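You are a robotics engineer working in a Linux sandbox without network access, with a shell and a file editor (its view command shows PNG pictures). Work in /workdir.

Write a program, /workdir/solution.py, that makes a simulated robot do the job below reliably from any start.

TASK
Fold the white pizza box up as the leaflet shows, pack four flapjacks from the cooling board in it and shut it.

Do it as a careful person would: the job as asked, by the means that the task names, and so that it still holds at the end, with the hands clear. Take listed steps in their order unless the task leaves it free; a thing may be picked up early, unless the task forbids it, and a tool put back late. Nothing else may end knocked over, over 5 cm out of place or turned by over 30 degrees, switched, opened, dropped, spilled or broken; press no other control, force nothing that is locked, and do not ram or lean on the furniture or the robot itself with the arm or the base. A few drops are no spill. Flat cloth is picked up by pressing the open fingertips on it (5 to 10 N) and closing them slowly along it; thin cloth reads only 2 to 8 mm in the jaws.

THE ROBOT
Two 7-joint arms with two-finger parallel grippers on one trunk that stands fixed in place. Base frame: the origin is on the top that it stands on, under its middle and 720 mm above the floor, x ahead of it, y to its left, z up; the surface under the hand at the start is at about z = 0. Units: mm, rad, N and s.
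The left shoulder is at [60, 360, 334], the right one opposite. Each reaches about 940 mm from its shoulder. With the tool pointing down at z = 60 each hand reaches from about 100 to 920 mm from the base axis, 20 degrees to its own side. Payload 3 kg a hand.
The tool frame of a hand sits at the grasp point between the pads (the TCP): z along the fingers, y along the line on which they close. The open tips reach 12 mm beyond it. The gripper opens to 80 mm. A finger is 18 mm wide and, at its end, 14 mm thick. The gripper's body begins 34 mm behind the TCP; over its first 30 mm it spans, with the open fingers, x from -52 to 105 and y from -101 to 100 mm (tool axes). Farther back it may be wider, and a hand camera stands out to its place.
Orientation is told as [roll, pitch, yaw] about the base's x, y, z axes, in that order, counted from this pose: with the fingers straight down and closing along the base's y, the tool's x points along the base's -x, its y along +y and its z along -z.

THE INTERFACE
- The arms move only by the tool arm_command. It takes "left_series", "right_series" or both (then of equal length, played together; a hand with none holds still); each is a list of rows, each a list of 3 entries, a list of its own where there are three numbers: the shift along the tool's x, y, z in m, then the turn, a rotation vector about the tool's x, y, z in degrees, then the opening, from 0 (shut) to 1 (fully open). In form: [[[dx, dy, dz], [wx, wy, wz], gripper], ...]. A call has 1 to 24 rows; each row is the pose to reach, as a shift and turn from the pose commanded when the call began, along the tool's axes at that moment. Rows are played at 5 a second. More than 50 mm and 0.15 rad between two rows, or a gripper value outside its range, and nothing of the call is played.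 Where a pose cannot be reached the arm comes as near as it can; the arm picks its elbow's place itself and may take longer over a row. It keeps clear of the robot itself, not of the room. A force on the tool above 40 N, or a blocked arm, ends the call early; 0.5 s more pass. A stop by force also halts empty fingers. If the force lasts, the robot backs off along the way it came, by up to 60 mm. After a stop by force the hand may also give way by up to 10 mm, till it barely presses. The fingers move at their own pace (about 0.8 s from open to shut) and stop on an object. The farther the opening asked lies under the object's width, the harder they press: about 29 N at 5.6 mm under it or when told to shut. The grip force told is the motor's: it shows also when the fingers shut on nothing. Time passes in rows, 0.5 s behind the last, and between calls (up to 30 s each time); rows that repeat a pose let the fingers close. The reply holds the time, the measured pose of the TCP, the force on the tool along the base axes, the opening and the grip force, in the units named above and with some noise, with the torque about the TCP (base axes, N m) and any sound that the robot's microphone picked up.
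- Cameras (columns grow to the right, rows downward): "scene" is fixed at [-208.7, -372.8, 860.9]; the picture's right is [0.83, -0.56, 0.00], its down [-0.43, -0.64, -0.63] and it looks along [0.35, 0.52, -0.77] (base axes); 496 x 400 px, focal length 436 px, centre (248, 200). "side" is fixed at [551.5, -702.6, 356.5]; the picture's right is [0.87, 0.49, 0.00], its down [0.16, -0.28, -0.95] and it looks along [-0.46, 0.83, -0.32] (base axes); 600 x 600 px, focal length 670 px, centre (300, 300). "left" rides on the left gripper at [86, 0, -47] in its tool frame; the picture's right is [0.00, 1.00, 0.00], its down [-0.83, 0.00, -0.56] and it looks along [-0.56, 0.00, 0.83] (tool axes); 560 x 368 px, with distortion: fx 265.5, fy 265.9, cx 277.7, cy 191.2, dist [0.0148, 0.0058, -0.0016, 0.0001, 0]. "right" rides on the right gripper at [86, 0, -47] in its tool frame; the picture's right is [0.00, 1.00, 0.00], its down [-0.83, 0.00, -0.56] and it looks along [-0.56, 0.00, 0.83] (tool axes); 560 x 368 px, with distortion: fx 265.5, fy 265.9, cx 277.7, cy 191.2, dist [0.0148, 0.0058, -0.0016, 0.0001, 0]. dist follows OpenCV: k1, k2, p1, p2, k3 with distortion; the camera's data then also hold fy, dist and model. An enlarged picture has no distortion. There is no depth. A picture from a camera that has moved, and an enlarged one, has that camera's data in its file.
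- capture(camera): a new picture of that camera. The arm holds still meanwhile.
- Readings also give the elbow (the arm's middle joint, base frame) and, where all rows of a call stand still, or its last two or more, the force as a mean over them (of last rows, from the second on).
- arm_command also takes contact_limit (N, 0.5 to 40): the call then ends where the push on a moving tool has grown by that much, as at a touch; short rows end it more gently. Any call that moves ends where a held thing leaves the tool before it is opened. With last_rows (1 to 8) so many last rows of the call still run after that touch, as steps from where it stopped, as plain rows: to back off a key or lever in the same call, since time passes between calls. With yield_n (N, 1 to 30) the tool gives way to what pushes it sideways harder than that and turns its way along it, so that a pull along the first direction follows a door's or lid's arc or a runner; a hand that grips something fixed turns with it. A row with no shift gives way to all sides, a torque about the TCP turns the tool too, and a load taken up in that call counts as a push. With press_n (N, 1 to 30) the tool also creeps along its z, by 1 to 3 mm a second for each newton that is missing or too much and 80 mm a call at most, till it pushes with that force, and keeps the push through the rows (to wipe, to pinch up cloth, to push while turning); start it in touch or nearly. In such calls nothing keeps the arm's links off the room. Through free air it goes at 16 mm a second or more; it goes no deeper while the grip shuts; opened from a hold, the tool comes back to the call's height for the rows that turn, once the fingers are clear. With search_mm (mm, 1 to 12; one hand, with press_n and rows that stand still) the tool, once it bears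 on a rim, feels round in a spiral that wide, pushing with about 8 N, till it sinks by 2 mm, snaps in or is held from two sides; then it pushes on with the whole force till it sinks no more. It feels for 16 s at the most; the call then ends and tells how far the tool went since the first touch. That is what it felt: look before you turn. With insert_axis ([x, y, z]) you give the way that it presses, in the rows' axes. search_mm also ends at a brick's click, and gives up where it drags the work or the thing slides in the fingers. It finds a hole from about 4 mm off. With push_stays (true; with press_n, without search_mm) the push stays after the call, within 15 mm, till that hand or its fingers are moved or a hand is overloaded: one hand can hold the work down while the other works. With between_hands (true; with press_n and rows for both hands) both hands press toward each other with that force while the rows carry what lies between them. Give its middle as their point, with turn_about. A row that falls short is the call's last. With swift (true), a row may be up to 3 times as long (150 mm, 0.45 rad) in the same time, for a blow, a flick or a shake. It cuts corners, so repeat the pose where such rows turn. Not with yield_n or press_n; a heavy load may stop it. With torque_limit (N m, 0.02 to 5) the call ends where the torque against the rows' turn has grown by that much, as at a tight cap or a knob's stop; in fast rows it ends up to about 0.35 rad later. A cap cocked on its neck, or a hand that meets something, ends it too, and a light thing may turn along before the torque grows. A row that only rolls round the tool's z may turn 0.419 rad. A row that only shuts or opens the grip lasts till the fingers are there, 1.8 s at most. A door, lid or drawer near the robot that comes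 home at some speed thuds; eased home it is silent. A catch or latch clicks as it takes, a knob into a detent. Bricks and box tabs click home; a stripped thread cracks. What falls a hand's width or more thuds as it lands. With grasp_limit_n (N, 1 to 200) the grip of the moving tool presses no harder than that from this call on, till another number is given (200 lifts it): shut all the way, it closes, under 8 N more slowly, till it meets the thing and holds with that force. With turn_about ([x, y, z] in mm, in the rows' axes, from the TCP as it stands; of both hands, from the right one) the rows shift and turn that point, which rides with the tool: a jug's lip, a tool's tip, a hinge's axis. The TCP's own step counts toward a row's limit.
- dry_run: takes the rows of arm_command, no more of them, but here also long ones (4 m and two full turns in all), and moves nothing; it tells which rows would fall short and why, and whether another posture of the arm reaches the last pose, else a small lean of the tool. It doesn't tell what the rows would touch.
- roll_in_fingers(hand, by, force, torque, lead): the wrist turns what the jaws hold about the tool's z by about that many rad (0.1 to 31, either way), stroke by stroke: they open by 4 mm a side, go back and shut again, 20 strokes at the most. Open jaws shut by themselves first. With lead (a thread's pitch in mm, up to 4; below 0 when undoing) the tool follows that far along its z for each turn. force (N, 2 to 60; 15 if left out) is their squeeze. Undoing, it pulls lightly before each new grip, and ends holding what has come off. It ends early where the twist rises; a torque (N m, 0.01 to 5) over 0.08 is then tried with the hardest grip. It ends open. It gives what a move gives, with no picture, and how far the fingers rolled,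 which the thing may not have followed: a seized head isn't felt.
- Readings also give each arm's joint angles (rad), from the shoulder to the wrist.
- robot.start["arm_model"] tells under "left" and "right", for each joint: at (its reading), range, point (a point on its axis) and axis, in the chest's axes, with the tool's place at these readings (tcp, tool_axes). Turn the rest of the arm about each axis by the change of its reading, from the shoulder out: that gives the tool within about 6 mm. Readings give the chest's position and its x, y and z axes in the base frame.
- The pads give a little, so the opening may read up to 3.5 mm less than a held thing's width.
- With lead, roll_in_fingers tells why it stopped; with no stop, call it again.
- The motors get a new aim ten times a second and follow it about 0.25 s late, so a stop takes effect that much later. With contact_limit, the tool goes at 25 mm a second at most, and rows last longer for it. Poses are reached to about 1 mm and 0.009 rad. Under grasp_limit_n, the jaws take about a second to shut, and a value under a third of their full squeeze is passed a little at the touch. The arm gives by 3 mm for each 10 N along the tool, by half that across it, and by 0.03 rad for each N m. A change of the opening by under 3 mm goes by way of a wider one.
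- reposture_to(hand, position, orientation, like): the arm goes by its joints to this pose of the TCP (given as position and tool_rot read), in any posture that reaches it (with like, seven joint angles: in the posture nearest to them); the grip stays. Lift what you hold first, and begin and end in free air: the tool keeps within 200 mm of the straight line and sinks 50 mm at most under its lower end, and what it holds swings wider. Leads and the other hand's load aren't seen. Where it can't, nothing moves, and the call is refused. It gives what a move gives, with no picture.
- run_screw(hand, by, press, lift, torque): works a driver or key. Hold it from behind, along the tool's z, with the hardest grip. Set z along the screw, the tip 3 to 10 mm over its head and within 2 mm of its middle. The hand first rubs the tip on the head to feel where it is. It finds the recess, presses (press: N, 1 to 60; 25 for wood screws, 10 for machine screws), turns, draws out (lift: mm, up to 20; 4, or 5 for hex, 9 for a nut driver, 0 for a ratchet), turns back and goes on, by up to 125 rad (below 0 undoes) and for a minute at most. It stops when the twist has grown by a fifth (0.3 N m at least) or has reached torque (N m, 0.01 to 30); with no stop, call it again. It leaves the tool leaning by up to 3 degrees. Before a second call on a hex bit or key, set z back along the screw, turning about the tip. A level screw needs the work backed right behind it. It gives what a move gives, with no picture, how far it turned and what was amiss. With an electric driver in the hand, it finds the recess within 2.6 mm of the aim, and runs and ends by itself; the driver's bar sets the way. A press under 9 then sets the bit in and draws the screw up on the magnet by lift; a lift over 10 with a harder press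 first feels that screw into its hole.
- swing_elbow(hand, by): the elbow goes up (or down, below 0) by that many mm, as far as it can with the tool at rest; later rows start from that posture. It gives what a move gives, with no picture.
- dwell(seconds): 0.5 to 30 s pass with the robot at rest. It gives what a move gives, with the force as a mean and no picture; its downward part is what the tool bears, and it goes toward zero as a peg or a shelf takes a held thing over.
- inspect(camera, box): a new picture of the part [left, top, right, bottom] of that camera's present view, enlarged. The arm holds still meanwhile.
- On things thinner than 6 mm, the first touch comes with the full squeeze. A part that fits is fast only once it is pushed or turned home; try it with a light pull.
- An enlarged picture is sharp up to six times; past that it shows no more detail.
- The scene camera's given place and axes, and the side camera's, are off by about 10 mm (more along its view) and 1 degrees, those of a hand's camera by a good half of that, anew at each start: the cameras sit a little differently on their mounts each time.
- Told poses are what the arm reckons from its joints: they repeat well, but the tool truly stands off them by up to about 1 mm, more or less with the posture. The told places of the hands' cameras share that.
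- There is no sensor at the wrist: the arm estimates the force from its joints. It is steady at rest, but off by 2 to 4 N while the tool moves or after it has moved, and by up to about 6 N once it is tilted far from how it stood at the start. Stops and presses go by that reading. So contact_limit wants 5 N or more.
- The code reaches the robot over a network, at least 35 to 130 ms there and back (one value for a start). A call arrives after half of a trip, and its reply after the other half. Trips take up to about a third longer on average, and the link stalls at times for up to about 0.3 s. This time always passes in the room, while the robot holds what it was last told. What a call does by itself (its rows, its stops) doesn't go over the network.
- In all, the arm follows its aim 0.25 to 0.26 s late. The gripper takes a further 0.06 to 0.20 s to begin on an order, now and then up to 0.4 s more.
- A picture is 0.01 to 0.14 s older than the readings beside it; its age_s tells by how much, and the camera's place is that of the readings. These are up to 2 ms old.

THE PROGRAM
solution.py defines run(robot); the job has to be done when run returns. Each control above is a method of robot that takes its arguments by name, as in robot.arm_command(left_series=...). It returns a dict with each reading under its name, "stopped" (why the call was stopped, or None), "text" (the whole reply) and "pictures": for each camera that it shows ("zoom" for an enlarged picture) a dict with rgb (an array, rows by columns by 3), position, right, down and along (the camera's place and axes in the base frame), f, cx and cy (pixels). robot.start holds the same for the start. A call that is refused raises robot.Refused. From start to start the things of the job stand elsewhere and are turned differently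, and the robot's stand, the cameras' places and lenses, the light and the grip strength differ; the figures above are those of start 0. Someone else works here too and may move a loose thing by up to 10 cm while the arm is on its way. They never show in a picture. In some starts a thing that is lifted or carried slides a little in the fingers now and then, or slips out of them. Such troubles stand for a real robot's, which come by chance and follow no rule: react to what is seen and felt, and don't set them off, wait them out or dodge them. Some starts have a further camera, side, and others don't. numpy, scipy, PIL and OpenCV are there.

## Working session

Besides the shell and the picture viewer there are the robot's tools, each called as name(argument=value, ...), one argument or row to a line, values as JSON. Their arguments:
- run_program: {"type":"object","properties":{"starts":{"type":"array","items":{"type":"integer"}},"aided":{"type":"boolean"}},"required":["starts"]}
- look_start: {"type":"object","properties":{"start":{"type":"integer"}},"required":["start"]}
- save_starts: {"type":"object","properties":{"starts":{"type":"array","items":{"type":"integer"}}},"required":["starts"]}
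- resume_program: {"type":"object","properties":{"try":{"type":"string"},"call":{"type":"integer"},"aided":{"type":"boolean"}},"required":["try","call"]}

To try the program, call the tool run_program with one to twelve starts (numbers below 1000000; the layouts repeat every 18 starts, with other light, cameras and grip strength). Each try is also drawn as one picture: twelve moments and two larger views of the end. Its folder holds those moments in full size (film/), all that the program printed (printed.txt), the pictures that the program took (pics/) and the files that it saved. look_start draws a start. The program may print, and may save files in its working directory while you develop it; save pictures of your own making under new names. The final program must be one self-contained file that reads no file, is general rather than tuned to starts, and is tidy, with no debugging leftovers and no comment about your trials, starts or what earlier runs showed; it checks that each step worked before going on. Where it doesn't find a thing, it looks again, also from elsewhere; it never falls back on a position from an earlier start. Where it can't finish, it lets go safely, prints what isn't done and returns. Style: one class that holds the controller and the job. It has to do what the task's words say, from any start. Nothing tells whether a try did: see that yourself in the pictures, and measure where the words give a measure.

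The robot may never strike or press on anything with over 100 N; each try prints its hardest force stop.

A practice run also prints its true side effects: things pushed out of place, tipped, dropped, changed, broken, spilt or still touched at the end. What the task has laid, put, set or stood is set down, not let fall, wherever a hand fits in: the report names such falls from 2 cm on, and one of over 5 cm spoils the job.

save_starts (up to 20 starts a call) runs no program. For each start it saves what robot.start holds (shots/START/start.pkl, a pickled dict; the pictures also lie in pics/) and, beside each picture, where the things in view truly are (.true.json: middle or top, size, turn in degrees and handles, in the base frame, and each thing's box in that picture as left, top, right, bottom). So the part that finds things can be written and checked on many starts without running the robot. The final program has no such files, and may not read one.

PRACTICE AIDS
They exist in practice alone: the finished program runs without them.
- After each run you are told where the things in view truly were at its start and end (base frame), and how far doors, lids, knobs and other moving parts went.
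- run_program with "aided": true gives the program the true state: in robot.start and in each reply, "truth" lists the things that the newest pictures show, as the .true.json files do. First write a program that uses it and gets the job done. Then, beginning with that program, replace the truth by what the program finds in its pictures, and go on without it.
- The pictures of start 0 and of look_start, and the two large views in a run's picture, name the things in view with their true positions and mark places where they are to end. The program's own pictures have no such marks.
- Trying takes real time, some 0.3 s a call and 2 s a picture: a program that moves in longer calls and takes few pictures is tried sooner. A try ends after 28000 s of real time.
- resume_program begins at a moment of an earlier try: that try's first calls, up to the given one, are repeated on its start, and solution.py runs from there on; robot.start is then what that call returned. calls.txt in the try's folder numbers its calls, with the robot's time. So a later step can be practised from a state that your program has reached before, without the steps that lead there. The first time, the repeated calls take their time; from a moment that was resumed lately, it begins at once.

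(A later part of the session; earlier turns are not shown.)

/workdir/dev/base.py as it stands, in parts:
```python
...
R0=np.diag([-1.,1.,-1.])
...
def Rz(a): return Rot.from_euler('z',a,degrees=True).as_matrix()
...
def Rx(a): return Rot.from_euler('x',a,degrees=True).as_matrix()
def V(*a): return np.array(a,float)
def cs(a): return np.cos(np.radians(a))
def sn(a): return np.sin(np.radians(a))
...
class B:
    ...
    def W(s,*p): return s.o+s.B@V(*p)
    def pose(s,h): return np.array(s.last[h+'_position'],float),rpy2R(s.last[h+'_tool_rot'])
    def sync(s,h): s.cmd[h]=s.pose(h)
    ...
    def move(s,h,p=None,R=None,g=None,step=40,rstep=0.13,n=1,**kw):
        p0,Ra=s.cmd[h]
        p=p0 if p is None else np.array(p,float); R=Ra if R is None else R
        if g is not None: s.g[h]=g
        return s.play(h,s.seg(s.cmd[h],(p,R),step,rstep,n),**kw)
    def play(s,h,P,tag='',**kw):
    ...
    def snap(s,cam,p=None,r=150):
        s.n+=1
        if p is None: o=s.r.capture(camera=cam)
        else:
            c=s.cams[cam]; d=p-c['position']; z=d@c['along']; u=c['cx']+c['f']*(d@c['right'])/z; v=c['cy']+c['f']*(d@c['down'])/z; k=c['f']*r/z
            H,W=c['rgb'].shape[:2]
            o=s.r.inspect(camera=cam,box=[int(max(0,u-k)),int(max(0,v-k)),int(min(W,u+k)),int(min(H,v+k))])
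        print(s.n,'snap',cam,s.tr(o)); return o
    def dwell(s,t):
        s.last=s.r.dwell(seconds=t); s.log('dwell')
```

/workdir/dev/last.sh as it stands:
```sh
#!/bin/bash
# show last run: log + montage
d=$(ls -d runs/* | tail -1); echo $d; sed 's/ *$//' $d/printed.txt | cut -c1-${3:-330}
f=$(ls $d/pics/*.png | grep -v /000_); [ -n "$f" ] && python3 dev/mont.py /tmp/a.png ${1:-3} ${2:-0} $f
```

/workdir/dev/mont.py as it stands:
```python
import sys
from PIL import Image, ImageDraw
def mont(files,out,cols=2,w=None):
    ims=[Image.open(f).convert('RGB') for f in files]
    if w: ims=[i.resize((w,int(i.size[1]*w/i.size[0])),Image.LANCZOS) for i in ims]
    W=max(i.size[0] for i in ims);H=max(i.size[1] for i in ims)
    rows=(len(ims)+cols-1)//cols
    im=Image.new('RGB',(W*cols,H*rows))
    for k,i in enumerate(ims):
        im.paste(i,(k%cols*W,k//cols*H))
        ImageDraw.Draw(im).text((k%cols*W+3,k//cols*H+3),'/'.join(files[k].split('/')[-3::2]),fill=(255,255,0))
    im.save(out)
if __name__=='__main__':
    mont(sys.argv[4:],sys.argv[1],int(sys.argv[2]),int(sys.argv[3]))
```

```bash
cd /workdir; dev/last.sh 2
```

```text
runs/009_start7
1 right  t=111 [ 29.9 -45.9  29.7] F[-0.   1.7  0.5] w64.1 BOX(274,-126,2 y9 t0) |
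2 right  t=112 [ 29.9 -45.   18.1] F[0.3 0.9 1. ] w64.1  |
3 right  t=113 [ 29.5 -45.5  16.8] F[-0.3 -0.5  1.9] w64.1  | TOUCH5
4 right  t=115 [ 29.8 -45.3  16.5] F[-1.7 -2.  13.8] w64.1 BOX(275,-126,2 y9 t0) |
5 left  t=118 [-20.2 139.5 151.2] F[ 0.3 -0.2 -0.7] w0.0  |
6 left  t=119 [-20.1 128.2  16.7] F[ 0.7 -1.7 -2.1] w0.0  |
7 left  t=122 [-20.2 128.8  12.3] F[ 1.8 -0.7 -1.1] w0.0  | TOUCH10
8 left  t=123 [-20.3 128.8  12.2] F[0.3 0.2 4.1] w0.0  |
9 left  t=124 [-20.3 129.2  12.3] F[ 0.  -3.7  1.3] w0.0  |
10 left  t=125 [-20.3 125.6  12.4] F[0.1 2.1 4.8] w0.0  |
11 left  t=126 [-20.3 125.5  12.4] F[0.4 3.8 4.3] w0.0  |
12 left  t=128 [-20.2 123.5  14.1] F[ 0.6 -1.9 -0.9] w3.1  | stopped in row 3 (left hand): the force on the tool passed its limit at 40 N (the readings are from after the stop); the commanded pose is now the measured one
13 left  t=129 [-20.4 123.5  12.4] F[0.1 3.3 5. ] w0.0  |
14 left  t=130 [-20.4 123.3  12.4] F[-1.4  6.2  6.2] w0.0  |
15 left 3 t=131 [-20.7 121.4  13.3] F[-1.   1.6 -2.4] w0.0 BOX(275,-127,2 y9 t0) |
16 left 6 t=133 [-20.1 121.1  15.1] F[-0.4 -0.2 -2.2] w0.0 BOX(275,-128,2 y9 t0) |
17 left 10 t=134 [-20.3 121.2  17.2] F[-0.2 -1.3 -2.8] w0.0  |
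18 left 15 t=136 [-19.8 120.1  20.7] F[ 0.9 -0.1 -3. ] w0.0  |
19 left 20 t=137 [-19.7 118.4  24.4] F[-0.9 -0.8 -1.6] w0.0  |
20 left 30 t=138 [-20.5 116.5  29.6] F[ 0.7 -0.2 -1.9] w0.0  |
21 left 40 t=140 [-20.1 112.5  35. ] F[ 0.8 -1.  -3.3] w0.0  |
22 snap side
23 left  t=141 [-20.1 130.1  35.5] F[ 1.2 -0.9 -1.3] w0.0  |
24 dwell t=144 [-20.2 130.   35.5] F[ 1.2 -0.8 -1.6] w0.0 [ 29.8 -45.2  16.7] F[0.  0.4 3. ] w64.1  |
25 dwell t=149 [-20.1 129.9  35.5] F[ 1.2 -0.7 -1.7] w0.0 [ 29.8 -45.2  16.7] F[0.1 0.3 3. ] w64.1  |
26 dwell t=160 [-20.1 129.9  35.5] F[ 0.7 -1.2 -2.3] w0.0 [ 29.8 -45.2  16.7] F[0.1 0.  3.2] w64.1  |
```

View /tmp/a.png

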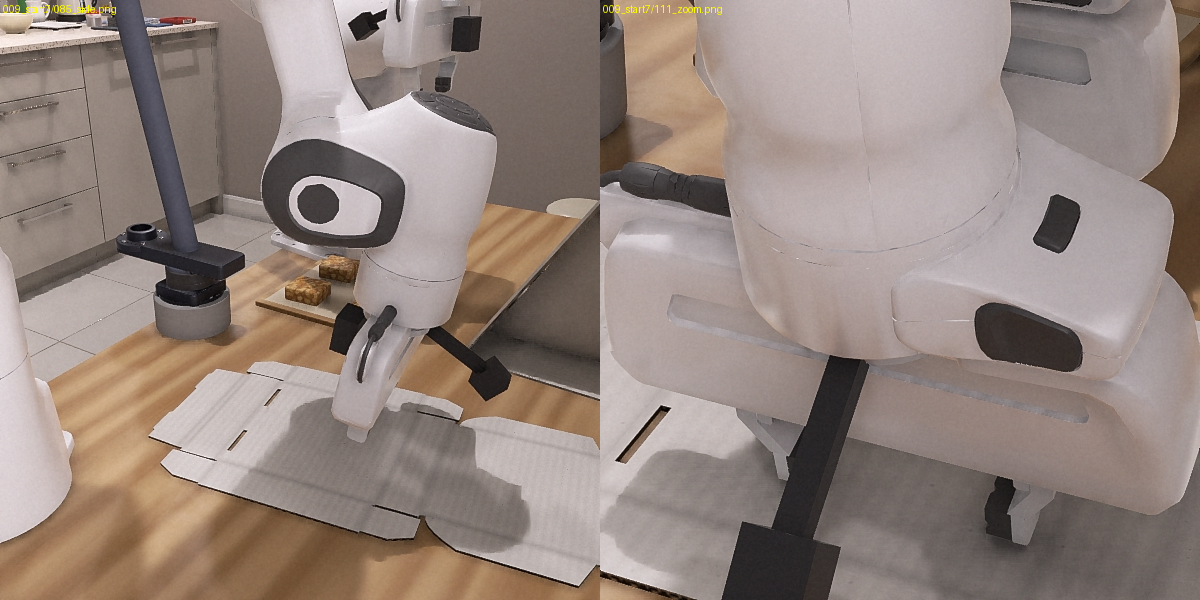

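```bash
cd /workdir && cat >> dev/base.py <<'E'
    def servo(s,h,p,R=None,tol=0.3,it=3,**kw):
        R=s.cmd[h][1] if R is None else R
        s.move(h,p,R,**kw)
        for k in range(it):
            q,Q=s.pose(h)
            if np.abs(q-p).max()<tol and Rot.from_matrix(Q.T@R).magnitude()<0.006: break
            s.sync(h); s.move(h,p,R,n=2,tag='servo')
    def touch(s,h,d,step=1.0):
        p,R=s.cmd[h]; d=V(*d); r=s.move(h,p+d,step=step,contact_limit=5)
        if r['stopped']:
            u=d/np.linalg.norm(d); s.cmd[h]=(p+u*((s.pose(h)[0]-p)@u),R)
        return s.pose(h)[0]
    def rel(s,h,d,**kw): return s.move(h,s.cmd[h][0]+s.B@V(*d),**kw)
E
cat dev/base.py > solution.py; cat >> solution.py <<'E'
def run(robot):
    b=B(robot)
    b.move('right',b.W(30,-45,30),b.B@Rx(15)@Rz(90)@R0,g=.8)
    b.move('right',b.W(30,-45,19))
    b.touch('right',(0,0,-7))
    b.rel('right',(0,0,-5),step=1)
    b.move('left',b.W(-20,140,150),b.B@Rz(-90)@R0,g=0)
    b.servo('left',b.W(-20,127,16))
    z0=b.touch('left',(0,0,-7),.7)[2]
    b.servo('left',b.W(-20,127,z0+1))
    for v in (125,124,123,122,121): b.move('left',b.W(-20,v,z0+1),n=3)
    L=36.3
    for a in (3,6,10,15,20,30,40):
        b.move('left',b.W(-20,76+L*cs(a)+8.8,z0+1+L*sn(a)),n=4,tag=str(a))
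    b.snap('left')
    b.move('left',b.W(-20,130,z0+25),n=4)
    b.dwell(2); b.dwell(5)
    print(' '*3000)
E
```

```text
(no output)
```

resume_program(
  try="007_start7",
  call=65,
  aided=true,
)

```text
start 7: the program ran to its end; ended at 153 s after 30 calls; force stops 0; side effects: bake box is still touched; picture: runs/010_start7/film.png
truly, at the start (base frame, mm): white pizza box middle [180.0, -126.0, 2.0], turned -82.0 degrees; flapjack middle [98.0, 226.0, 19.0], turned -84.0 degrees; white pizza box inside top [182.0, -126.0, 3.0], turned -82.0 degrees; flapjack middle [202.0, 226.0, 19.0], turned -91.0 degrees; flapjack middle [202.0, 134.0, 19.0], turned -83.0 degrees; flapjack middle [98.0, 134.0, 19.0], turned -87.0 degrees; white pizza box left lid wing middle [366.0, -14.0, 2.0], turned to 0.0 degrees (shut 90.0, open 0.0); leaflet middle [441.0, 305.0, 133.0], turned -93.0 degrees; white pizza box lid flap middle [465.0, -88.0, 2.0], turned to 0.0 degrees (shut 90.0, open 0.0); white pizza box left back ear middle [267.0, -18.0, 2.0], turned to 0.0 degrees (shut 90.0, open 0.0); white pizza box lid middle [375.0, -100.0, 2.0], turned to 0.0 degrees (shut 90.0, open 0.0); white pizza box back wall middle [280.0, -113.0, 2.0], turned to -0.0 degrees (shut 90.0, open 0.0); white pizza box right lid wing middle [389.0, -185.0, 2.0], turned to 0.0 degrees (shut 90.0, open 0.0); white pizza box left side middle [168.0, -31.0, 2.0], turned to 0.0 degrees (shut 90.0, open 0.0); cooling board middle [150.0, 180.0, 4.0], turned -90.0 degrees; white pizza box right back ear middle [292.0, -207.0, 2.0], turned to 0.0 degrees (shut 90.0, open 0.0)
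truly, at the end (base frame, mm): white pizza box middle [275.0, -127.0, 2.0], turned -81.0 degrees; flapjack middle [98.0, 226.0, 19.0], turned -84.0 degrees; white pizza box inside top [276.0, -127.0, 3.0], turned -81.0 degrees; flapjack middle [202.0, 226.0, 19.0], turned -91.0 degrees; flapjack middle [202.0, 134.0, 19.0], turned -83.0 degrees; flapjack middle [98.0, 134.0, 19.0], turned -87.0 degrees; white pizza box left side middle [259.0, -33.0, 2.0], turned to 0.4 degrees (shut 90.0, open 0.0); white pizza box right side middle [290.0, -222.0, 2.0], turned to 0.2 degrees (shut 90.0, open 0.0); white pizza box back wall middle [374.0, -111.0, 2.0], turned to 0.0 degrees (shut 90.0, open 0.0); white pizza box right back ear middle [389.0, -205.0, 2.0], turned to 0.1 degrees (shut 90.0, open 0.0); white pizza box left front ear middle [159.0, -50.0, 2.0], turned to 0.0 degrees (shut 90.0, open 0.0); white pizza box left back ear middle [358.0, -17.0, 2.0], turned to 0.1 degrees (shut 90.0, open 0.0); white pizza box front wall middle [175.0, -144.0, 2.0], turned to 0.0 degrees (shut 90.0, open 0.0); white pizza box right front ear middle [190.0, -238.0, 2.0], turned to 0.0 degrees (shut 90.0, open 0.0); white pizza box wall top middle [153.0, -147.0, 2.0], turned to -0.0 degrees (shut 90.0, open 0.0); white pizza box lid middle [468.0, -95.0, 2.0], turned to -0.0 degrees (shut 90.0, open 0.0)
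truly, parts that move: white pizza box left lid wing turns from 90 (shut) to 0 (open) degrees: 0 at the start, 0 to 0 on the way, 0 at the end; white pizza box lid flap turns from 90 (shut) to 0 (open) degrees: 0 at the start, 0 to 0 on the way, 0 at the end; white pizza box left back ear turns from 90 (shut) to 0 (open) degrees: 0 at the start, 0 to 0.1 on the way, 0.1 at the end; white pizza box lid turns from 90 (shut) to 0 (open) degrees: 0 at the start, -0.1 to 0 on the way, -0 at the end; white pizza box back wall turns from 90 (shut) to 0 (open) degrees: -0 at the start, -0 to 0.1 on the way, 0 at the end; white pizza box right lid wing turns from 90 (shut) to 0 (open) degrees: 0 at the start, 0 to 0 on the way, 0 at the end; white pizza box left side turns from 90 (shut) to 0 (open) degrees: 0 at the start, 0 to 0.4 on the way, 0.4 at the end; white pizza box right back ear turns from 90 (shut) to 0 (open) degrees: 0 at the start, 0 to 0.1 on the way, 0.1 at the end
```

```bash
cd /workdir; dev/last.sh 1
```

```text
runs/010_start7
1 right  t=111 [ 29.5 -45.5  29.7] F[0.8 1.4 0.6] w64.1 BOX(274,-126,2 y9 t0) |
2 right  t=112 [ 30.  -45.4  18.1] F[0.1 0.7 1.2] w64.1  |
3 right  t=113 [ 29.7 -45.2  16.8] F[ 0.2 -0.7  0.6] w64.1  | TOUCH4
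4 right  t=114 [ 29.7 -45.2  16.4] F[-2.5  1.1 18.6] w64.1  |
5 left  t=117 [-20.7 139.8 150.3] F[-0.1 -0.9 -0.2] w0.0  |
6 left  t=119 [-20.5 125.8  17.1] F[-0.5  0.1  0.7] w0.0  |
7 left servo t=120 [-20.3 127.3  16.5] F[-0.1 -1.  -1.6] w0.0  |
8 left servo t=121 [-20.  127.   15.8] F[ 1.6 -0.5 -1.2] w0.0  |
9 left servo t=122 [-20.  127.   15.9] F[ 1.2 -0.5 -2.3] w0.0  |
10 left  t=124 [-19.6 126.8  12.5] F[ 0.7 -0.1  0.3] w0.0  | TOUCH8
11 left  t=125 [-19.5 126.8  13.5] F[ 0.7 -2.  -2.5] w0.0  |
12 left servo t=126 [-20.3 126.6  13.6] F[-0.3 -1.3 -0.3] w0.0  |
13 left servo t=127 [-20.1 126.7  13.5] F[-0.6 -1.4 -2.4] w0.0  |
14 left servo t=128 [-19.7 127.3  13.3] F[ 0.1 -0.4 -0.7] w0.0  |
15 left  t=129 [-19.9 126.1  13.3] F[ 0.6 -0.5 -1.1] w0.0  |
16 left  t=130 [-19.9 124.5  13.2] F[ 0.1  0.7 -0.2] w0.0  |
17 left  t=131 [-20.  123.8  13.2] F[ 0.1  0.2 -2.2] w0.0  |
18 left  t=132 [-19.9 122.5  13. ] F[ 0.1  1.  -2.1] w0.0 BOX(274,-127,2 y9 t0) |
19 left  t=134 [-19.4 122.3  12.8] F[ 0.4  2.3 -1.2] w0.0 BOX(275,-127,2 y9 t0) |
20 left 3 t=135 [-20.1 121.8  14.8] F[-0.9 -0.9 -1.2] w0.0 BOX(274,-127,2 y9 t0) |
21 left 6 t=136 [-20.  121.7  17. ] F[-0.  -1.9 -0.4] w0.0  |
22 left 10 t=138 [-20.1 121.6  19.2] F[ 0.7 -0.6 -0.3] w0.0  |
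23 left 15 t=139 [-20.2 120.2  22.5] F[ 0.4 -0.5 -3. ] w0.0  |
24 left 20 t=140 [-20.3 119.9  26.1] F[-0.  -0.1 -1.8] w0.0 BOX(275,-127,2 y9 t0) |
25 left 30 t=142 [-19.9 117.2  31.2] F[ 0.5 -0.6 -1.9] w0.0  |
26 left 40 t=143 [-20.  112.6  36.4] F[ 0.6  0.8 -2.2] w0.0  |
27 snap left
28 left  t=145 [-19.8 130.7  37.2] F[ 1.1 -0.8 -0.3] w0.0  |
29 dwell t=147 [-19.8 130.5  37.2] F[ 0.7 -1.1 -0.6] w0.0 [ 29.7 -45.3  16.7] F[0.3 1.  3.5] w64.1  |
30 dwell t=153 [-19.8 130.5  37.2] F[ 0.8 -1.4 -1.7] w0.0 [ 29.7 -45.3  16.7] F[0.4 1.  3.3] w64.1  |
```

View /tmp/a.png

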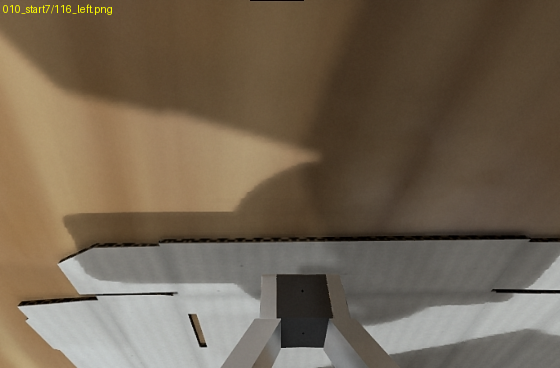

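```bash
cd /workdir && cat dev/base.py > solution.py; cat >> solution.py <<'E'
def run(robot):
    b=B(robot)
    b.move('right',b.W(30,-45,30),b.B@Rx(15)@Rz(90)@R0,g=.8)
    b.move('right',b.W(30,-45,19))
    b.touch('right',(0,0,-7))
    b.move('right',n=6,press_n=25,push_stays=True)
    b.move('left',b.W(-20,140,150),b.B@Rz(-90)@R0,g=0)
    b.servo('left',b.W(-20,127,16),it=1)
    z0=b.touch('left',(0,0,-7),.7)[2]
    b.servo('left',b.W(-20,127,z0+1),it=1)
    for v in (123,122,121,120,119): b.move('left',b.W(-20,v,z0+1),n=2)
    L=34.3
    for a in (2,4,6,10,15,20,30,40):
        b.move('left',b.W(-20,76+L*cs(a)+8.8,z0+1+L*sn(a)),n=3,tag=str(a))
    b.snap('left')
    b.move('left',b.W(-20,130,z0+25),n=4)
    b.dwell(2); b.dwell(5)
    print(' '*3000)
E
```

```text
(no output)
```

resume_program(
  try="007_start7",
  call=65,
  aided=true,
)

```text
start 7: the program ran to its end; ended at 148 s after 27 calls; force stops 0; side effects: bake box is still touched; picture: runs/011_start7/film.png
truly, at the start (base frame, mm): white pizza box middle [180.0, -126.0, 2.0], turned -82.0 degrees; flapjack middle [98.0, 226.0, 19.0], turned -84.0 degrees; white pizza box inside top [182.0, -126.0, 3.0], turned -82.0 degrees; flapjack middle [202.0, 226.0, 19.0], turned -91.0 degrees; flapjack middle [202.0, 134.0, 19.0], turned -83.0 degrees; flapjack middle [98.0, 134.0, 19.0], turned -87.0 degrees; white pizza box left lid wing middle [366.0, -14.0, 2.0], turned to 0.0 degrees (shut 90.0, open 0.0); leaflet middle [441.0, 305.0, 133.0], turned -93.0 degrees; white pizza box lid flap middle [465.0, -88.0, 2.0], turned to 0.0 degrees (shut 90.0, open 0.0); white pizza box left back ear middle [267.0, -18.0, 2.0], turned to 0.0 degrees (shut 90.0, open 0.0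); white pizza box lid middle [375.0, -100.0, 2.0], turned to 0.0 degrees (shut 90.0, open 0.0); white pizza box back wall middle [280.0, -113.0, 2.0], turned to -0.0 degrees (shut 90.0, open 0.0); white pizza box right lid wing middle [389.0, -185.0, 2.0], turned to 0.0 degrees (shut 90.0, open 0.0); white pizza box left side middle [168.0, -31.0, 2.0], turned to 0.0 degrees (shut 90.0, open 0.0); cooling board middle [150.0, 180.0, 4.0], turned -90.0 degrees; white pizza box right back ear middle [292.0, -207.0, 2.0], turned to 0.0 degrees (shut 90.0, open 0.0)
truly, at the end (base frame, mm): white pizza box middle [274.0, -126.0, 2.0], turned -81.0 degrees; flapjack middle [98.0, 226.0, 19.0], turned -84.0 degrees; white pizza box inside top [276.0, -126.0, 3.0], turned -81.0 degrees; flapjack middle [202.0, 226.0, 19.0], turned -91.0 degrees; flapjack middle [202.0, 134.0, 19.0], turned -83.0 degrees; flapjack middle [98.0, 134.0, 19.0], turned -87.0 degrees; white pizza box left side middle [259.0, -32.0, 2.0], turned to 0.0 degrees (shut 90.0, open 0.0); white pizza box right side middle [289.0, -221.0, 2.0], turned to 0.2 degrees (shut 90.0, open 0.0); white pizza box back wall middle [374.0, -110.0, 2.0], turned to 0.2 degrees (shut 90.0, open 0.0); white pizza box right back ear middle [388.0, -204.0, 2.0], turned to 0.2 degrees (shut 90.0, open 0.0); white pizza box left front ear middle [159.0, -48.0, 2.0], turned to -0.0 degrees (shut 90.0, open 0.0); white pizza box left back ear middle [358.0, -16.0, 2.0], turned to 0.1 degrees (shut 90.0, open 0.0); white pizza box front wall middle [175.0, -142.0, 2.0], turned to 0.0 degrees (shut 90.0, open 0.0); white pizza box right front ear middle [189.0, -236.0, 2.0], turned to 0.0 degrees (shut 90.0, open 0.0);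 white pizza box wall top middle [153.0, -146.0, 2.0], turned to -0.0 degrees (shut 90.0, open 0.0); white pizza box lid middle [468.0, -95.0, 2.0], turned to -0.1 degrees (shut 90.0, open 0.0)
truly, parts that move: white pizza box left lid wing turns from 90 (shut) to 0 (open) degrees: 0 at the start, 0 to 0 on the way, 0 at the end; white pizza box lid flap turns from 90 (shut) to 0 (open) degrees: 0 at the start, 0 to 0 on the way, 0 at the end; white pizza box left back ear turns from 90 (shut) to 0 (open) degrees: 0 at the start, 0 to 0.1 on the way, 0.1 at the end; white pizza box lid turns from 90 (shut) to 0 (open) degrees: 0 at the start, -0.1 to 0 on the way, -0.1 at the end; white pizza box back wall turns from 90 (shut) to 0 (open) degrees: -0 at the start, -0 to 0.2 on the way, 0.2 at the end; white pizza box right lid wing turns from 90 (shut) to 0 (open) degrees: 0 at the start, 0 to 0 on the way, 0 at the end; white pizza box left side turns from 90 (shut) to 0 (open) degrees: 0 at the start, 0 to 9.6 on the way, 0 at the end; white pizza box right back ear turns from 90 (shut) to 0 (open) degrees: 0 at the start, 0 to 0.2 on the way, 0.2 at the end
```

```bash
cd /workdir; dev/last.sh 1
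```

```text
runs/011_start7
1 right  t=111 [ 30.2 -45.3  29.6] F[0.6 1.4 0.9] w64.1 BOX(274,-126,2 y9 t0) |
2 right  t=112 [ 29.8 -46.1  18. ] F[0.5 0.7 1.2] w64.1  |
3 right  t=113 [ 30.3 -45.3  16.8] F[ 0.5 -1.1  1.9] w64.1  | TOUCH5
4 right  t=115 [ 30.3 -45.2  16.3] F[ 0.1 -4.1 22.7] w64.1  |
5 left  t=118 [-20.2 139.7 150.9] F[ 0.7  0.3 -1.5] w0.0  |
6 left  t=120 [-20.8 125.8  16.8] F[-0.3 -1.6 -0.2] w0.0  |
7 left servo t=120 [-19.3 127.   16. ] F[ 0.1 -0.2 -0.9] w0.0  |
8 left  t=123 [-19.8 126.9  12.5] F[-0.8 -1.6 -1.2] w0.0  | TOUCH9
9 left  t=124 [-19.5 126.5  13.8] F[ 0.8 -0.9 -1.8] w0.0  |
10 left servo t=124 [-20.1 127.4  13.7] F[-0.6 -0.3 -2.5] w0.0  |
11 left  t=126 [-20.  123.7  12.8] F[-0.3 -1.8 -0.8] w0.0  |
12 left  t=126 [-20.  123.4  12.8] F[-0.2  1.9 -0.9] w0.0  |
13 left  t=127 [-20.  123.4  12.8] F[-0.8  2.1 -0.6] w0.0  |
14 left  t=128 [-20.1 123.2  12.7] F[-0.   6.3  1.2] w0.0  |
15 left  t=129 [-20.1 123.2  12.7] F[-0.6  9.2  1.7] w0.0  |
16 left 2 t=130 [-20.6 122.7  12.8] F[-1.3  8.6 -1.1] w0.0  |
17 left 4 t=132 [-20.6 122.6  14. ] F[-0.7  8.7 -2.2] w0.0 ls=2.2 |
18 left 6 t=133 [-20.4 122.8  15.1] F[-1.   7.9 -2.8] w0.0 ls=3.4 |
19 left 10 t=134 [-20.6 122.2  17.4] F[-0.3  8.9 -3.8] w0.0 ls=6.5 |
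20 left 15 t=135 [-20.6 122.1  20.1] F[-0.9  9.  -2.9] w0.0 ls=9.6 |
21 left 20 t=136 [-20.4 118.6  24.1] F[ 0.2 -1.8 -0.9] w0.0 ls=-0 |
22 left 30 t=138 [-19.9 115.   30. ] F[ 0.5 -0.7 -0.9] w0.0  |
23 left 40 t=139 [-20.1 111.2  35.4] F[ 0.5 -0.4 -1.8] w0.0  |
24 snap left
25 left  t=140 [-20.5 130.5  37.3] F[ 0.5 -0.7 -0.4] w0.0  |
26 dwell t=143 [-20.5 130.4  37.2] F[ 0.9 -0.2 -0.7] w0.0 [ 30.5 -45.4  16.1] F[ 0.5 -4.  24.7] w64.1  |
27 dwell t=148 [-20.4 130.5  37.2] F[ 1.  -0.1 -1. ] w0.0 [ 30.5 -45.2  16.1] F[ 0.4 -3.8 24.9] w64.1  |
```

```bash
cd /workdir && cat dev/base.py > solution.py; cat >> solution.py <<'E'
def run(robot):
    b=B(robot)
    b.move('right',b.W(30,-55,30),b.B@Rx(15)@Rz(90)@R0,g=.8)
    b.move('right',b.W(30,-55,19))
    b.touch('right',(0,0,-7))
    b.move('right',n=6,press_n=25,push_stays=True)
    R=b.B@Rx(-3)@R0; w=60
    e=R@V(0,w/2,12)
    b.move('left',b.W(-50,140,150),R,g=w/80)
    b.servo('left',b.W(-50,119,5)-e,it=1)
    z0=(b.touch('left',(0,0,-7),.7)+e)[2]; print(z0)
    z0+=.6
    b.servo('left',b.W(-50,118,z0)-e,it=1)
    for v in (114,112,110.2): b.move('left',b.W(-50,v,z0)-e,n=2)
    L=34.3
    for a in (2,4,6,10,15,20,25,30,40):
        b.move('left',b.W(-50,76+L*cs(a),z0+L*sn(a))-e,n=3,tag=str(a))
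    b.dwell(1)
    b.snap('left')
    b.rel('left',(0,14,0),n=4)
    b.dwell(2); b.dwell(5)
    print(' '*3000)
E
```

```text
(no output)
```

resume_program(
  try="007_start7",
  call=65,
  aided=true,
)

```text
start 7: the program ran to its end; ended at 148 s after 27 calls; force stops 0; side effects: bake box is still touched; picture: runs/012_start7/film.png
truly, at the start (base frame, mm): white pizza box middle [180.0, -126.0, 2.0], turned -82.0 degrees; flapjack middle [98.0, 226.0, 19.0], turned -84.0 degrees; white pizza box inside top [182.0, -126.0, 3.0], turned -82.0 degrees; flapjack middle [202.0, 226.0, 19.0], turned -91.0 degrees; flapjack middle [202.0, 134.0, 19.0], turned -83.0 degrees; flapjack middle [98.0, 134.0, 19.0], turned -87.0 degrees; white pizza box left lid wing middle [366.0, -14.0, 2.0], turned to 0.0 degrees (shut 90.0, open 0.0); leaflet middle [441.0, 305.0, 133.0], turned -93.0 degrees; white pizza box lid flap middle [465.0, -88.0, 2.0], turned to 0.0 degrees (shut 90.0, open 0.0); white pizza box left back ear middle [267.0, -18.0, 2.0], turned to 0.0 degrees (shut 90.0, open 0.0); white pizza box lid middle [375.0, -100.0, 2.0], turned to 0.0 degrees (shut 90.0, open 0.0); white pizza box back wall middle [280.0, -113.0, 2.0], turned to -0.0 degrees (shut 90.0, open 0.0); white pizza box right lid wing middle [389.0, -185.0, 2.0], turned to 0.0 degrees (shut 90.0, open 0.0); white pizza box left side middle [168.0, -31.0, 2.0], turned to 0.0 degrees (shut 90.0, open 0.0); cooling board middle [150.0, 180.0, 4.0], turned -90.0 degrees; white pizza box right back ear middle [292.0, -207.0, 2.0], turned to 0.0 degrees (shut 90.0, open 0.0)
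truly, at the end (base frame, mm): white pizza box middle [274.0, -125.0, 2.0], turned -81.0 degrees; flapjack middle [98.0, 226.0, 19.0], turned -84.0 degrees; white pizza box inside top [276.0, -125.0, 3.0], turned -81.0 degrees; flapjack middle [98.0, 134.0, 19.0], turned -87.0 degrees; white pizza box right side middle [289.0, -220.0, 2.0], turned to 0.2 degrees (shut 90.0, open 0.0); white pizza box left front ear middle [159.0, -47.0, 2.0], turned to -0.0 degrees (shut 90.0, open 0.0); white pizza box left side middle [259.0, -31.0, 2.0], turned to 1.2 degrees (shut 90.0, open 0.0); white pizza box right back ear middle [388.0, -204.0, 2.0], turned to 0.2 degrees (shut 90.0, open 0.0); white pizza box back wall middle [374.0, -109.0, 2.0], turned to 0.2 degrees (shut 90.0, open 0.0); white pizza box front wall middle [175.0, -141.0, 2.0], turned to 0.0 degrees (shut 90.0, open 0.0); white pizza box wall top middle [153.0, -145.0, 2.0], turned to -0.0 degrees (shut 90.0, open 0.0); white pizza box inner wall middle [131.0, -148.0, 2.0], turned to -0.0 degrees (shut 90.0, open 0.0); white pizza box right front ear middle [189.0, -235.0, 2.0], turned to -0.0 degrees (shut 90.0, open 0.0); white pizza box left back ear middle [358.0, -15.0, 2.0], turned to 0.1 degrees (shut 90.0, open 0.0); white pizza box right lid wing middle [484.0, -179.0, 2.0], turned to 0.0 degrees (shut 90.0, open 0.0); white pizza box lid middle [468.0, -95.0, 2.0], turned to -0.1 degrees (shut 90.0, open 0.0)
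truly, parts that move: white pizza box left lid wing turns from 90 (shut) to 0 (open) degrees: 0 at the start, 0 to 0 on the way, 0 at the end; white pizza box lid flap turns from 90 (shut) to 0 (open) degrees: 0 at the start, 0 to 0 on the way, 0 at the end; white pizza box left back ear turns from 90 (shut) to 0 (open) degrees: 0 at the start, 0 to 0.1 on the way, 0.1 at the end; white pizza box lid turns from 90 (shut) to 0 (open) degrees: 0 at the start, -0.1 to 0 on the way, -0.1 at the end; white pizza box back wall turns from 90 (shut) to 0 (open) degrees: -0 at the start, -0 to 0.2 on the way, 0.2 at the end; white pizza box right lid wing turns from 90 (shut) to 0 (open) degrees: 0 at the start, 0 to 0 on the way, 0 at the end; white pizza box left side turns from 90 (shut) to 0 (open) degrees: 0 at the start, 0 to 2.4 on the way, 1.2 at the end; white pizza box right back ear turns from 90 (shut) to 0 (open) degrees: 0 at the start, 0 to 0.2 on the way, 0.2 at the end
```

```bash
cd /workdir; dev/last.sh 1
```

```text
runs/012_start7
1 right  t=111 [ 30.2 -55.1  29.6] F[0.5 1.  0.9] w64.1 BOX(274,-126,2 y9 t0) |
2 right  t=112 [ 29.7 -55.3  18.9] F[0.6 1.  1. ] w64.1  |
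3 right  t=113 [ 30.2 -55.7  16.8] F[-0.1 -0.4  0.8] w64.1 BOX(275,-126,2 y9 t0) | TOUCH5
4 right  t=115 [ 30.2 -55.6  16.3] F[-0.6 -3.6 23.4] w64.1  |
5 left  t=117 [-50.3 140.  151.2] F[ 0.7 -0.  -1.6] w59.9  |
6 left  t=118 [-50.9  88.2  20.3] F[-0.3  0.1 -2.1] w59.9  |
7 left servo t=119 [-49.3  89.8  17.7] F[ 0.3 -1.8 -1.6] w59.9  |
8 left  t=122 [-49.8  89.9  14.6] F[ 1.9 -1.8 -0.5] w59.9  | TOUCH9
1.0463668956567993
9 left  t=123 [-49.5  88.8  14.7] F[ 1.4 -1.4 -0.4] w59.9  |
10 left servo t=124 [-50.1  89.2  15.8] F[ 0.3 -1.4 -2.3] w59.9  |
11 left  t=124 [-50.2  85.6  15.7] F[-0.7  0.1 -1.9] w59.9  |
12 left  t=125 [-50.2  84.8  15.4] F[ 0.7  4.2 -0.5] w60.8  |
13 left  t=126 [-50.   84.4  15.2] F[-1.7  6.   0.6] w61.4  |
14 left 2 t=128 [-50.1  84.4  15.6] F[-1.1  6.6 -1.1] w61.4 ls=0.7 |
15 left 4 t=129 [-50.3  84.   16.8] F[-0.8  7.2 -1.1] w61.4 ls=2.4 |
16 left 6 t=130 [-50.5  81.   18.6] F[-0.6  0.5  0. ] w59.9 ls=1.2 |
17 left 10 t=131 [-50.5  81.   20.9] F[ 0.6 -0.1 -2.4] w59.9  |
18 left 15 t=132 [-50.3  80.1  24.2] F[-0.1 -0.7 -1.9] w59.9  |
19 left 20 t=133 [-51.   78.7  27.3] F[ 1.8 -0.4 -1.4] w59.9  |
20 left 25 t=135 [-50.3  78.3  29.4] F[ 0.7 -1.1 -1.1] w59.9 BOX(274,-126,2 y9 t0) |
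21 left 30 t=136 [-50.3  76.5  32.6] F[ 0.6 -0.1 -2.7] w59.9  |
22 left 40 t=137 [-49.9  73.3  37.4] F[-0.6 -1.1 -1.7] w59.9  |
23 dwell t=138 [-50.1  73.2  37.8] F[ 0.8 -0.9  0. ] w59.9 [ 30.1 -55.2  16.4] F[ 0.1 -3.8 23.9] w64.1  |
24 snap left
25 left  t=140 [-51.1  86.8  37.9] F[-0.2 -1.  -0.6] w59.9 BOX(274,-125,2 y9 t0) |
26 dwell t=142 [-50.8  86.8  37.9] F[ 0.5 -0.2 -0.6] w59.9 [ 30.2 -55.1  16.4] F[ 0.4 -3.7 24.4] w64.1  |
27 dwell t=148 [-50.8  86.8  37.9] F[ 0.6 -0.2 -0.7] w59.9 [ 30.3 -54.9  16.4] F[ 0.4 -3.6 24.6] w64.1  |
```

```bash
cd /workdir && cat dev/base.py > solution.py; cat >> solution.py <<'E'
def run(robot):
    b=B(robot)
    b.move('right',b.W(30,-55,30),b.B@Rx(15)@Rz(90)@R0,g=.8)
    b.move('right',b.W(30,-55,19))
    b.touch('right',(0,0,-7))
    b.move('right',n=6,press_n=28,push_stays=True)
    b.move('left',b.W(0,140,150),b.B@Rx(1)@Rz(-90)@R0,g=0)
    b.servo('left',b.W(0,127,16),it=1)
    z0=b.touch('left',(0,0,-7),.7)[2]
    b.servo('left',b.W(0,127,z0+.6),it=1)
    z0+=.6
    L=32
    b.move('left',b.W(0,76+L+8.8,z0),n=6)
    R=b.cmd['left'][1]
    for A in ((10,20),(30,40)):
        b.play('left',[(b.W(0,76+L*cs(a)+8.8,z0+L*sn(a)),R) for a in A],tag=str(A))
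    b.dwell(1)
    b.rel('left',(0,20,0),n=4)
    b.dwell(2); b.dwell(5)
    print(' '*3000)
E
```

```text
(no output)
```

resume_program(
  try="007_start7",
  call=65,
  aided=true,
)

```text
start 7: the program ran to its end; ended at 139 s after 17 calls; force stops 0; side effects: bake box is still touched; picture: runs/013_start7/film.png
truly, at the start (base frame, mm): white pizza box middle [180.0, -126.0, 2.0], turned -82.0 degrees; flapjack middle [98.0, 226.0, 19.0], turned -84.0 degrees; white pizza box inside top [182.0, -126.0, 3.0], turned -82.0 degrees; flapjack middle [202.0, 226.0, 19.0], turned -91.0 degrees; flapjack middle [202.0, 134.0, 19.0], turned -83.0 degrees; flapjack middle [98.0, 134.0, 19.0], turned -87.0 degrees; white pizza box left lid wing middle [366.0, -14.0, 2.0], turned to 0.0 degrees (shut 90.0, open 0.0); leaflet middle [441.0, 305.0, 133.0], turned -93.0 degrees; white pizza box lid flap middle [465.0, -88.0, 2.0], turned to 0.0 degrees (shut 90.0, open 0.0); white pizza box left back ear middle [267.0, -18.0, 2.0], turned to 0.0 degrees (shut 90.0, open 0.0); white pizza box lid middle [375.0, -100.0, 2.0], turned to 0.0 degrees (shut 90.0, open 0.0); white pizza box back wall middle [280.0, -113.0, 2.0], turned to -0.0 degrees (shut 90.0, open 0.0); white pizza box right lid wing middle [389.0, -185.0, 2.0], turned to 0.0 degrees (shut 90.0, open 0.0); white pizza box left side middle [168.0, -31.0, 2.0], turned to 0.0 degrees (shut 90.0, open 0.0); cooling board middle [150.0, 180.0, 4.0], turned -90.0 degrees; white pizza box right back ear middle [292.0, -207.0, 2.0], turned to 0.0 degrees (shut 90.0, open 0.0)
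truly, at the end (base frame, mm): white pizza box middle [275.0, -127.0, 2.0], turned -81.0 degrees; flapjack middle [98.0, 226.0, 19.0], turned -84.0 degrees; white pizza box inside top [277.0, -127.0, 3.0], turned -81.0 degrees; flapjack middle [202.0, 226.0, 19.0], turned -91.0 degrees; flapjack middle [202.0, 134.0, 19.0], turned -83.0 degrees; flapjack middle [98.0, 134.0, 19.0], turned -87.0 degrees; white pizza box left side middle [260.0, -33.0, 5.0], turned to 11.0 degrees (shut 90.0, open 0.0); white pizza box right side middle [290.0, -221.0, 2.0], turned to 0.4 degrees (shut 90.0, open 0.0); white pizza box right back ear middle [389.0, -205.0, 2.0], turned to 0.2 degrees (shut 90.0, open 0.0); white pizza box back wall middle [375.0, -111.0, 2.0], turned to 0.2 degrees (shut 90.0, open 0.0); white pizza box left front ear middle [159.0, -49.0, 5.0], turned to -0.0 degrees (shut 90.0, open 0.0); white pizza box left back ear middle [359.0, -17.0, 5.0], turned to 0.2 degrees (shut 90.0, open 0.0); white pizza box right front ear middle [190.0, -237.0, 2.0], turned to -0.0 degrees (shut 90.0, open 0.0); white pizza box front wall middle [176.0, -143.0, 2.0], turned to 0.0 degrees (shut 90.0, open 0.0); white pizza box wall top middle [153.0, -146.0, 2.0], turned to -0.0 degrees (shut 90.0, open 0.0); white pizza box right lid wing middle [485.0, -180.0, 2.0], turned to 0.0 degrees (shut 90.0, open 0.0)
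truly, parts that move: white pizza box left lid wing turns from 90 (shut) to 0 (open) degrees: 0 at the start, 0 to 0 on the way, 0 at the end; white pizza box lid flap turns from 90 (shut) to 0 (open) degrees: 0 at the start, 0 to 0 on the way, 0 at the end; white pizza box left back ear turns from 90 (shut) to 0 (open) degrees: 0 at the start, 0 to 0.2 on the way, 0.2 at the end; white pizza box lid turns from 90 (shut) to 0 (open) degrees: 0 at the start, -0.1 to 0 on the way, -0.1 at the end; white pizza box back wall turns from 90 (shut) to 0 (open) degrees: -0 at the start, -0 to 0.2 on the way, 0.2 at the end; white pizza box right lid wing turns from 90 (shut) to 0 (open) degrees: 0 at the start, 0 to 0 on the way, 0 at the end; white pizza box left side turns from 90 (shut) to 0 (open) degrees: 0 at the start, -0.1 to 30.5 on the way, 11 at the end; white pizza box right back ear turns from 90 (shut) to 0 (open) degrees: 0 at the start, 0 to 0.2 on the way, 0.2 at the end
```

```bash
cd /workdir; dev/last.sh 1
```

```text
runs/013_start7
1 right  t=111 [ 30.1 -55.2  29.6] F[0.6 1.3 0.9] w64.1 BOX(274,-126,2 y9 t0) |
2 right  t=112 [ 30.  -55.2  18.2] F[-0.1  0.8  1.1] w64.1  |
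3 right  t=113 [ 29.3 -55.5  16.8] F[-0.5 -0.4  0.7] w64.1  | TOUCH4
4 right  t=115 [ 29.6 -55.3  16.3] F[-4.2 -2.3 26.7] w64.3 BOX(275,-126,2 y9 t0) |
5 left  t=118 [ -0.4 139.1 151.1] F[ 0.2 -1.7 -0.1] w0.0  |
6 left  t=119 [ -1.  125.2  17.6] F[-0.6 -0.3  0.6] w0.0 BOX(275,-125,2 y9 t0) |
7 left servo t=120 [ -0.2 127.5  15.4] F[-0.4 -1.4 -1.2] w0.0  |
8 left  t=122 [  0.8 127.6  12.4] F[-0.3 -1.4 -0.5] w0.0  | TOUCH8
9 left  t=123 [  0.7 127.7  12.4] F[-0.4 -1.5 -1.3] w0.0  |
10 left servo t=124 [ -0.2 127.   13.8] F[ 0.6 -1.  -1.1] w0.0  |
11 left  t=126 [ -0.4 122.6  13.2] F[-0.6 15.9  4. ] w0.0 BOX(275,-126,2 y9 t0) |
12 left (10, 20) t=127 [ -0.9 121.1  21.9] F[-1.6 15.4 -4.5] w0.0 BOX(275,-127,2 y9 t0) ls=12.4 |
13 left (30, 40) t=128 [ -1.1 115.9  33.1] F[-1.1 20.9  4.3] w0.0 BOX(275,-127,1 y9 t0) ls=30 |
14 dwell t=129 [ -0.9 115.5  33.4] F[-1.  19.7  4.8] w0.0 [ 30.4 -57.2  16.4] F[-1.4 -7.6 27.6] w64.3  |
15 left  t=131 [ -0.2 129.   34.5] F[ 1.6 -1.2 -2.8] w0.0 BOX(275,-127,2 y9 t0) ls=11 |
16 dwell t=133 [ -0.1 128.9  34.5] F[ 0.9 -0.6 -2.7] w0.0 [ 30.5 -56.9  16.4] F[-0.9 -7.5 26.9] w64.3  |
17 dwell t=139 [ -0.1 128.9  34.5] F[ 0.4 -0.8 -2. ] w0.0 [ 30.5 -56.6  16.4] F[-1.1 -6.7 27.3] w64.3  |
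ls: cannot access 'runs/013_start7/pics/*.png': No such file or directory
```

```bash
cd /workdir && tail -3 runs/013_start7/calls.txt; cat dev/base.py > solution.py; cat >> solution.py <<'E'
def run(robot):
    b=B(robot)
    b.move('right',n=4,press_n=28,push_stays=True)
    R=b.B@Rz(-90)@R0
    def P(a,L=38):
        r=L-10
        if a<90: s,z=L*cs(a)+1.5*sn(a),max(2,L*sn(a)-8.5)
        else: s,z=r*cs(a)+1.5*sn(a),1.5+r*sn(a)-1.5*cs(a)
        return b.W(0,76+s+8.8,z+12),R
    b.move('left',b.W(0,126,14),R)
    b.move('left',b.W(0,118,16),R,n=2)
    b.play('left',[(P(a)[0]-b.B@V(0,3,0),R) for a in (20,30,40,50)])
    cur=50
    for top in (60,90,105,115,125):
        b.play('left',[P(a) for a in np.linspace(cur,top,8)],tag=str(top))
        b.dwell(1)
        cur=top-45
        b.play('left',[P(a) for a in np.linspace(top,max(cur,25),8)],tag='back')
        cur=max(cur,35)
    b.dwell(2); b.dwell(20)
    print(' '*3000)
E
```

```text
80 130.6 s arm_command
81 133.2 s dwell
82 138.7 s dwell
```

resume_program(
  try="013_start7",
  call=80,
  aided=true,
)

```text
start 7: the program ran to its end; ended at 187 s after 21 calls; force stops 0; side effects: bake box is still touched; bake box left side is still touched; picture: runs/014_start7/film.png
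truly, at the start (base frame, mm): white pizza box middle [180.0, -126.0, 2.0], turned -82.0 degrees; flapjack middle [98.0, 226.0, 19.0], turned -84.0 degrees; white pizza box inside top [182.0, -126.0, 3.0], turned -82.0 degrees; flapjack middle [202.0, 226.0, 19.0], turned -91.0 degrees; flapjack middle [202.0, 134.0, 19.0], turned -83.0 degrees; flapjack middle [98.0, 134.0, 19.0], turned -87.0 degrees; white pizza box left lid wing middle [366.0, -14.0, 2.0], turned to 0.0 degrees (shut 90.0, open 0.0); leaflet middle [441.0, 305.0, 133.0], turned -93.0 degrees; white pizza box lid flap middle [465.0, -88.0, 2.0], turned to 0.0 degrees (shut 90.0, open 0.0); white pizza box left back ear middle [267.0, -18.0, 2.0], turned to 0.0 degrees (shut 90.0, open 0.0); white pizza box lid middle [375.0, -100.0, 2.0], turned to 0.0 degrees (shut 90.0, open 0.0); white pizza box back wall middle [280.0, -113.0, 2.0], turned to -0.0 degrees (shut 90.0, open 0.0); white pizza box right lid wing middle [389.0, -185.0, 2.0], turned to 0.0 degrees (shut 90.0, open 0.0); white pizza box left side middle [168.0, -31.0, 2.0], turned to 0.0 degrees (shut 90.0, open 0.0); cooling board middle [150.0, 180.0, 4.0], turned -90.0 degrees; white pizza box right back ear middle [292.0, -207.0, 2.0], turned to 0.0 degrees (shut 90.0, open 0.0)
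truly, at the end (base frame, mm): white pizza box middle [275.0, -127.0, 2.0], turned -81.0 degrees; flapjack middle [98.0, 226.0, 19.0], turned -84.0 degrees; white pizza box inside top [277.0, -126.0, 3.0], turned -81.0 degrees; flapjack middle [202.0, 226.0, 19.0], turned -91.0 degrees; flapjack middle [202.0, 134.0, 19.0], turned -83.0 degrees; flapjack middle [98.0, 134.0, 19.0], turned -87.0 degrees; white pizza box left side middle [264.0, -60.0, 19.0], turned to 116.4 degrees (shut 90.0, open 0.0); white pizza box right side middle [291.0, -221.0, 2.0], turned to 0.4 degrees (shut 90.0, open 0.0); white pizza box right back ear middle [389.0, -204.0, 2.0], turned to 0.2 degrees (shut 90.0, open 0.0); white pizza box back wall middle [375.0, -110.0, 2.0], turned to 0.2 degrees (shut 90.0, open 0.0); white pizza box left back ear middle [363.0, -43.0, 18.0], turned to 0.2 degrees (shut 90.0, open 0.0); white pizza box left front ear middle [164.0, -76.0, 19.0], turned to -0.0 degrees (shut 90.0, open 0.0); white pizza box front wall middle [176.0, -143.0, 2.0], turned to 0.0 degrees (shut 90.0, open 0.0); white pizza box right front ear middle [190.0, -237.0, 2.0], turned to -0.0 degrees (shut 90.0, open 0.0); white pizza box wall top middle [154.0, -146.0, 2.0], turned to -0.0 degrees (shut 90.0, open 0.0); white pizza box inner wall middle [132.0, -150.0, 2.0], turned to -0.0 degrees (shut 90.0, open 0.0)
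truly, parts that move: white pizza box left lid wing turns from 90 (shut) to 0 (open) degrees: 0 at the start, 0 to 0 on the way, 0 at the end; white pizza box lid flap turns from 90 (shut) to 0 (open) degrees: 0 at the start, 0 to 0 on the way, 0 at the end; white pizza box left back ear turns from 90 (shut) to 0 (open) degrees: 0 at the start, 0 to 0.2 on the way, 0.2 at the end; white pizza box lid turns from 90 (shut) to 0 (open) degrees: 0 at the start, -0.1 to 0 on the way, -0.1 at the end; white pizza box back wall turns from 90 (shut) to 0 (open) degrees: -0 at the start, -0 to 0.2 on the way, 0.2 at the end; white pizza box right lid wing turns from 90 (shut) to 0 (open) degrees: 0 at the start, 0 to 0 on the way, 0 at the end; white pizza box left side turns from 90 (shut) to 0 (open) degrees: 0 at the start, -0.1 to 116.4 on the way, 116.4 at the end; white pizza box right back ear turns from 90 (shut) to 0 (open) degrees: 0 at the start, 0 to 0.2 on the way, 0.2 at the end
```

```bash
cd /workdir; dev/last.sh 1
```

```text
runs/014_start7
1 right  t=132 [ 29.5 -55.8  16.3] F[-1.  -7.5 26.9] w64.3 BOX(275,-127,2 y9 t0) ls=11 |
2 left  t=133 [ -0.1 125.4  14.4] F[-0.9 -0.7 -1. ] w0.0  |
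3 left  t=134 [  0.2 122.   15.1] F[ 1.7 11.2  0.6] w0.0  |
4 left  t=135 [  0.1 113.4  33.1] F[-0.1 18.3  7.4] w0.0 BOX(275,-127,1 y9 t0) ls=42.5 |
5 left 60 t=137 [  0.1 109.4  36.9] F[ 1.4 13.1  7.5] w0.0 ls=50.8 |
6 dwell t=139 [  0.1 109.   36.9] F[ 1.6 12.8  7.4] w0.0 [ 29.6 -55.9  16.3] F[-1.7 -8.  27.8] w64.3 ls=51.6 |
7 left back t=141 [ -0.1 120.9  20.1] F[2.4 4.4 0.2] w0.0 ls=20.3 |
8 left 90 t=143 [-0.1 86.8 41.8] F[1.3 3.8 0.9] w0.0 ls=89.1 |
9 dwell t=145 [-0.2 86.7 41.6] F[0.9 4.1 0.7] w0.0 [ 29.6 -55.8  16.3] F[-1.6 -8.1 28.2] w64.3  |
10 left back t=147 [ -0.5 112.5  29.9] F[ 0.6 -0.7 -1.7] w0.0 BOX(275,-127,2 y9 t0) ls=46.9 |
11 left 105 t=149 [ 0.2 80.3 40.8] F[ 0.3  5.5 -1. ] w0.0 ls=103 |
12 dwell t=151 [ 0.1 80.2 40.8] F[-0.   5.1 -1.3] w0.0 [ 29.7 -55.6  16.3] F[-0.4 -7.5 27.5] w64.3  |
13 left back t=153 [ -0.3 105.2  36.4] F[-0.2  0.1 -2. ] w0.0 ls=60.4 |
14 left 115 t=156 [ 0.5 74.9 39.7] F[ 0.1  4.2 -0.8] w0.0 ls=114.8 |
15 dwell t=157 [ 0.4 74.8 39.9] F[ 0.7  4.4 -0.7] w0.0 [ 29.7 -55.4  16.3] F[-1.4 -8.1 27.9] w64.3  |
16 left back t=159 [-0.3 98.8 39.6] F[ 0.1 -1.5 -2. ] w0.0 ls=71.7 |
17 left 125 t=161 [ 0.3 74.7 39. ] F[ 2.   3.9 -0.1] w0.0 ls=115.8 | left hand OOR: row 8 (row 8: the arm would meet the other arm; short by 5.0 mm and 0.0 rad)
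18 dwell t=163 [ 0.2 74.6 39.1] F[ 1.8  4.4 -0.1] w0.0 [ 29.8 -55.   16.2] F[-1.5 -6.8 27.2] w64.3  |
19 left back t=164 [ 0.2 74.6 39.1] F[1.6 4.5 0.1] w0.0  | left hand OOR: row 1 (row 1: the arm would meet the other arm; short by 5.0 mm and 0.0 rad)
20 dwell t=166 [ 0.2 74.5 39.1] F[ 1.7  4.4 -0. ] w0.0 [ 29.8 -55.   16.2] F[-1.2 -6.8 27.3] w64.3  |
21 dwell t=187 [ 0.1 74.5 39. ] F[ 1.6  3.8 -0.4] w0.0 [ 29.8 -54.8  16.2] F[-0.9 -6.5 27.5] w64.3 ls=116.4 |
ls: cannot access 'runs/014_start7/pics/*.png': No such file or directory
```

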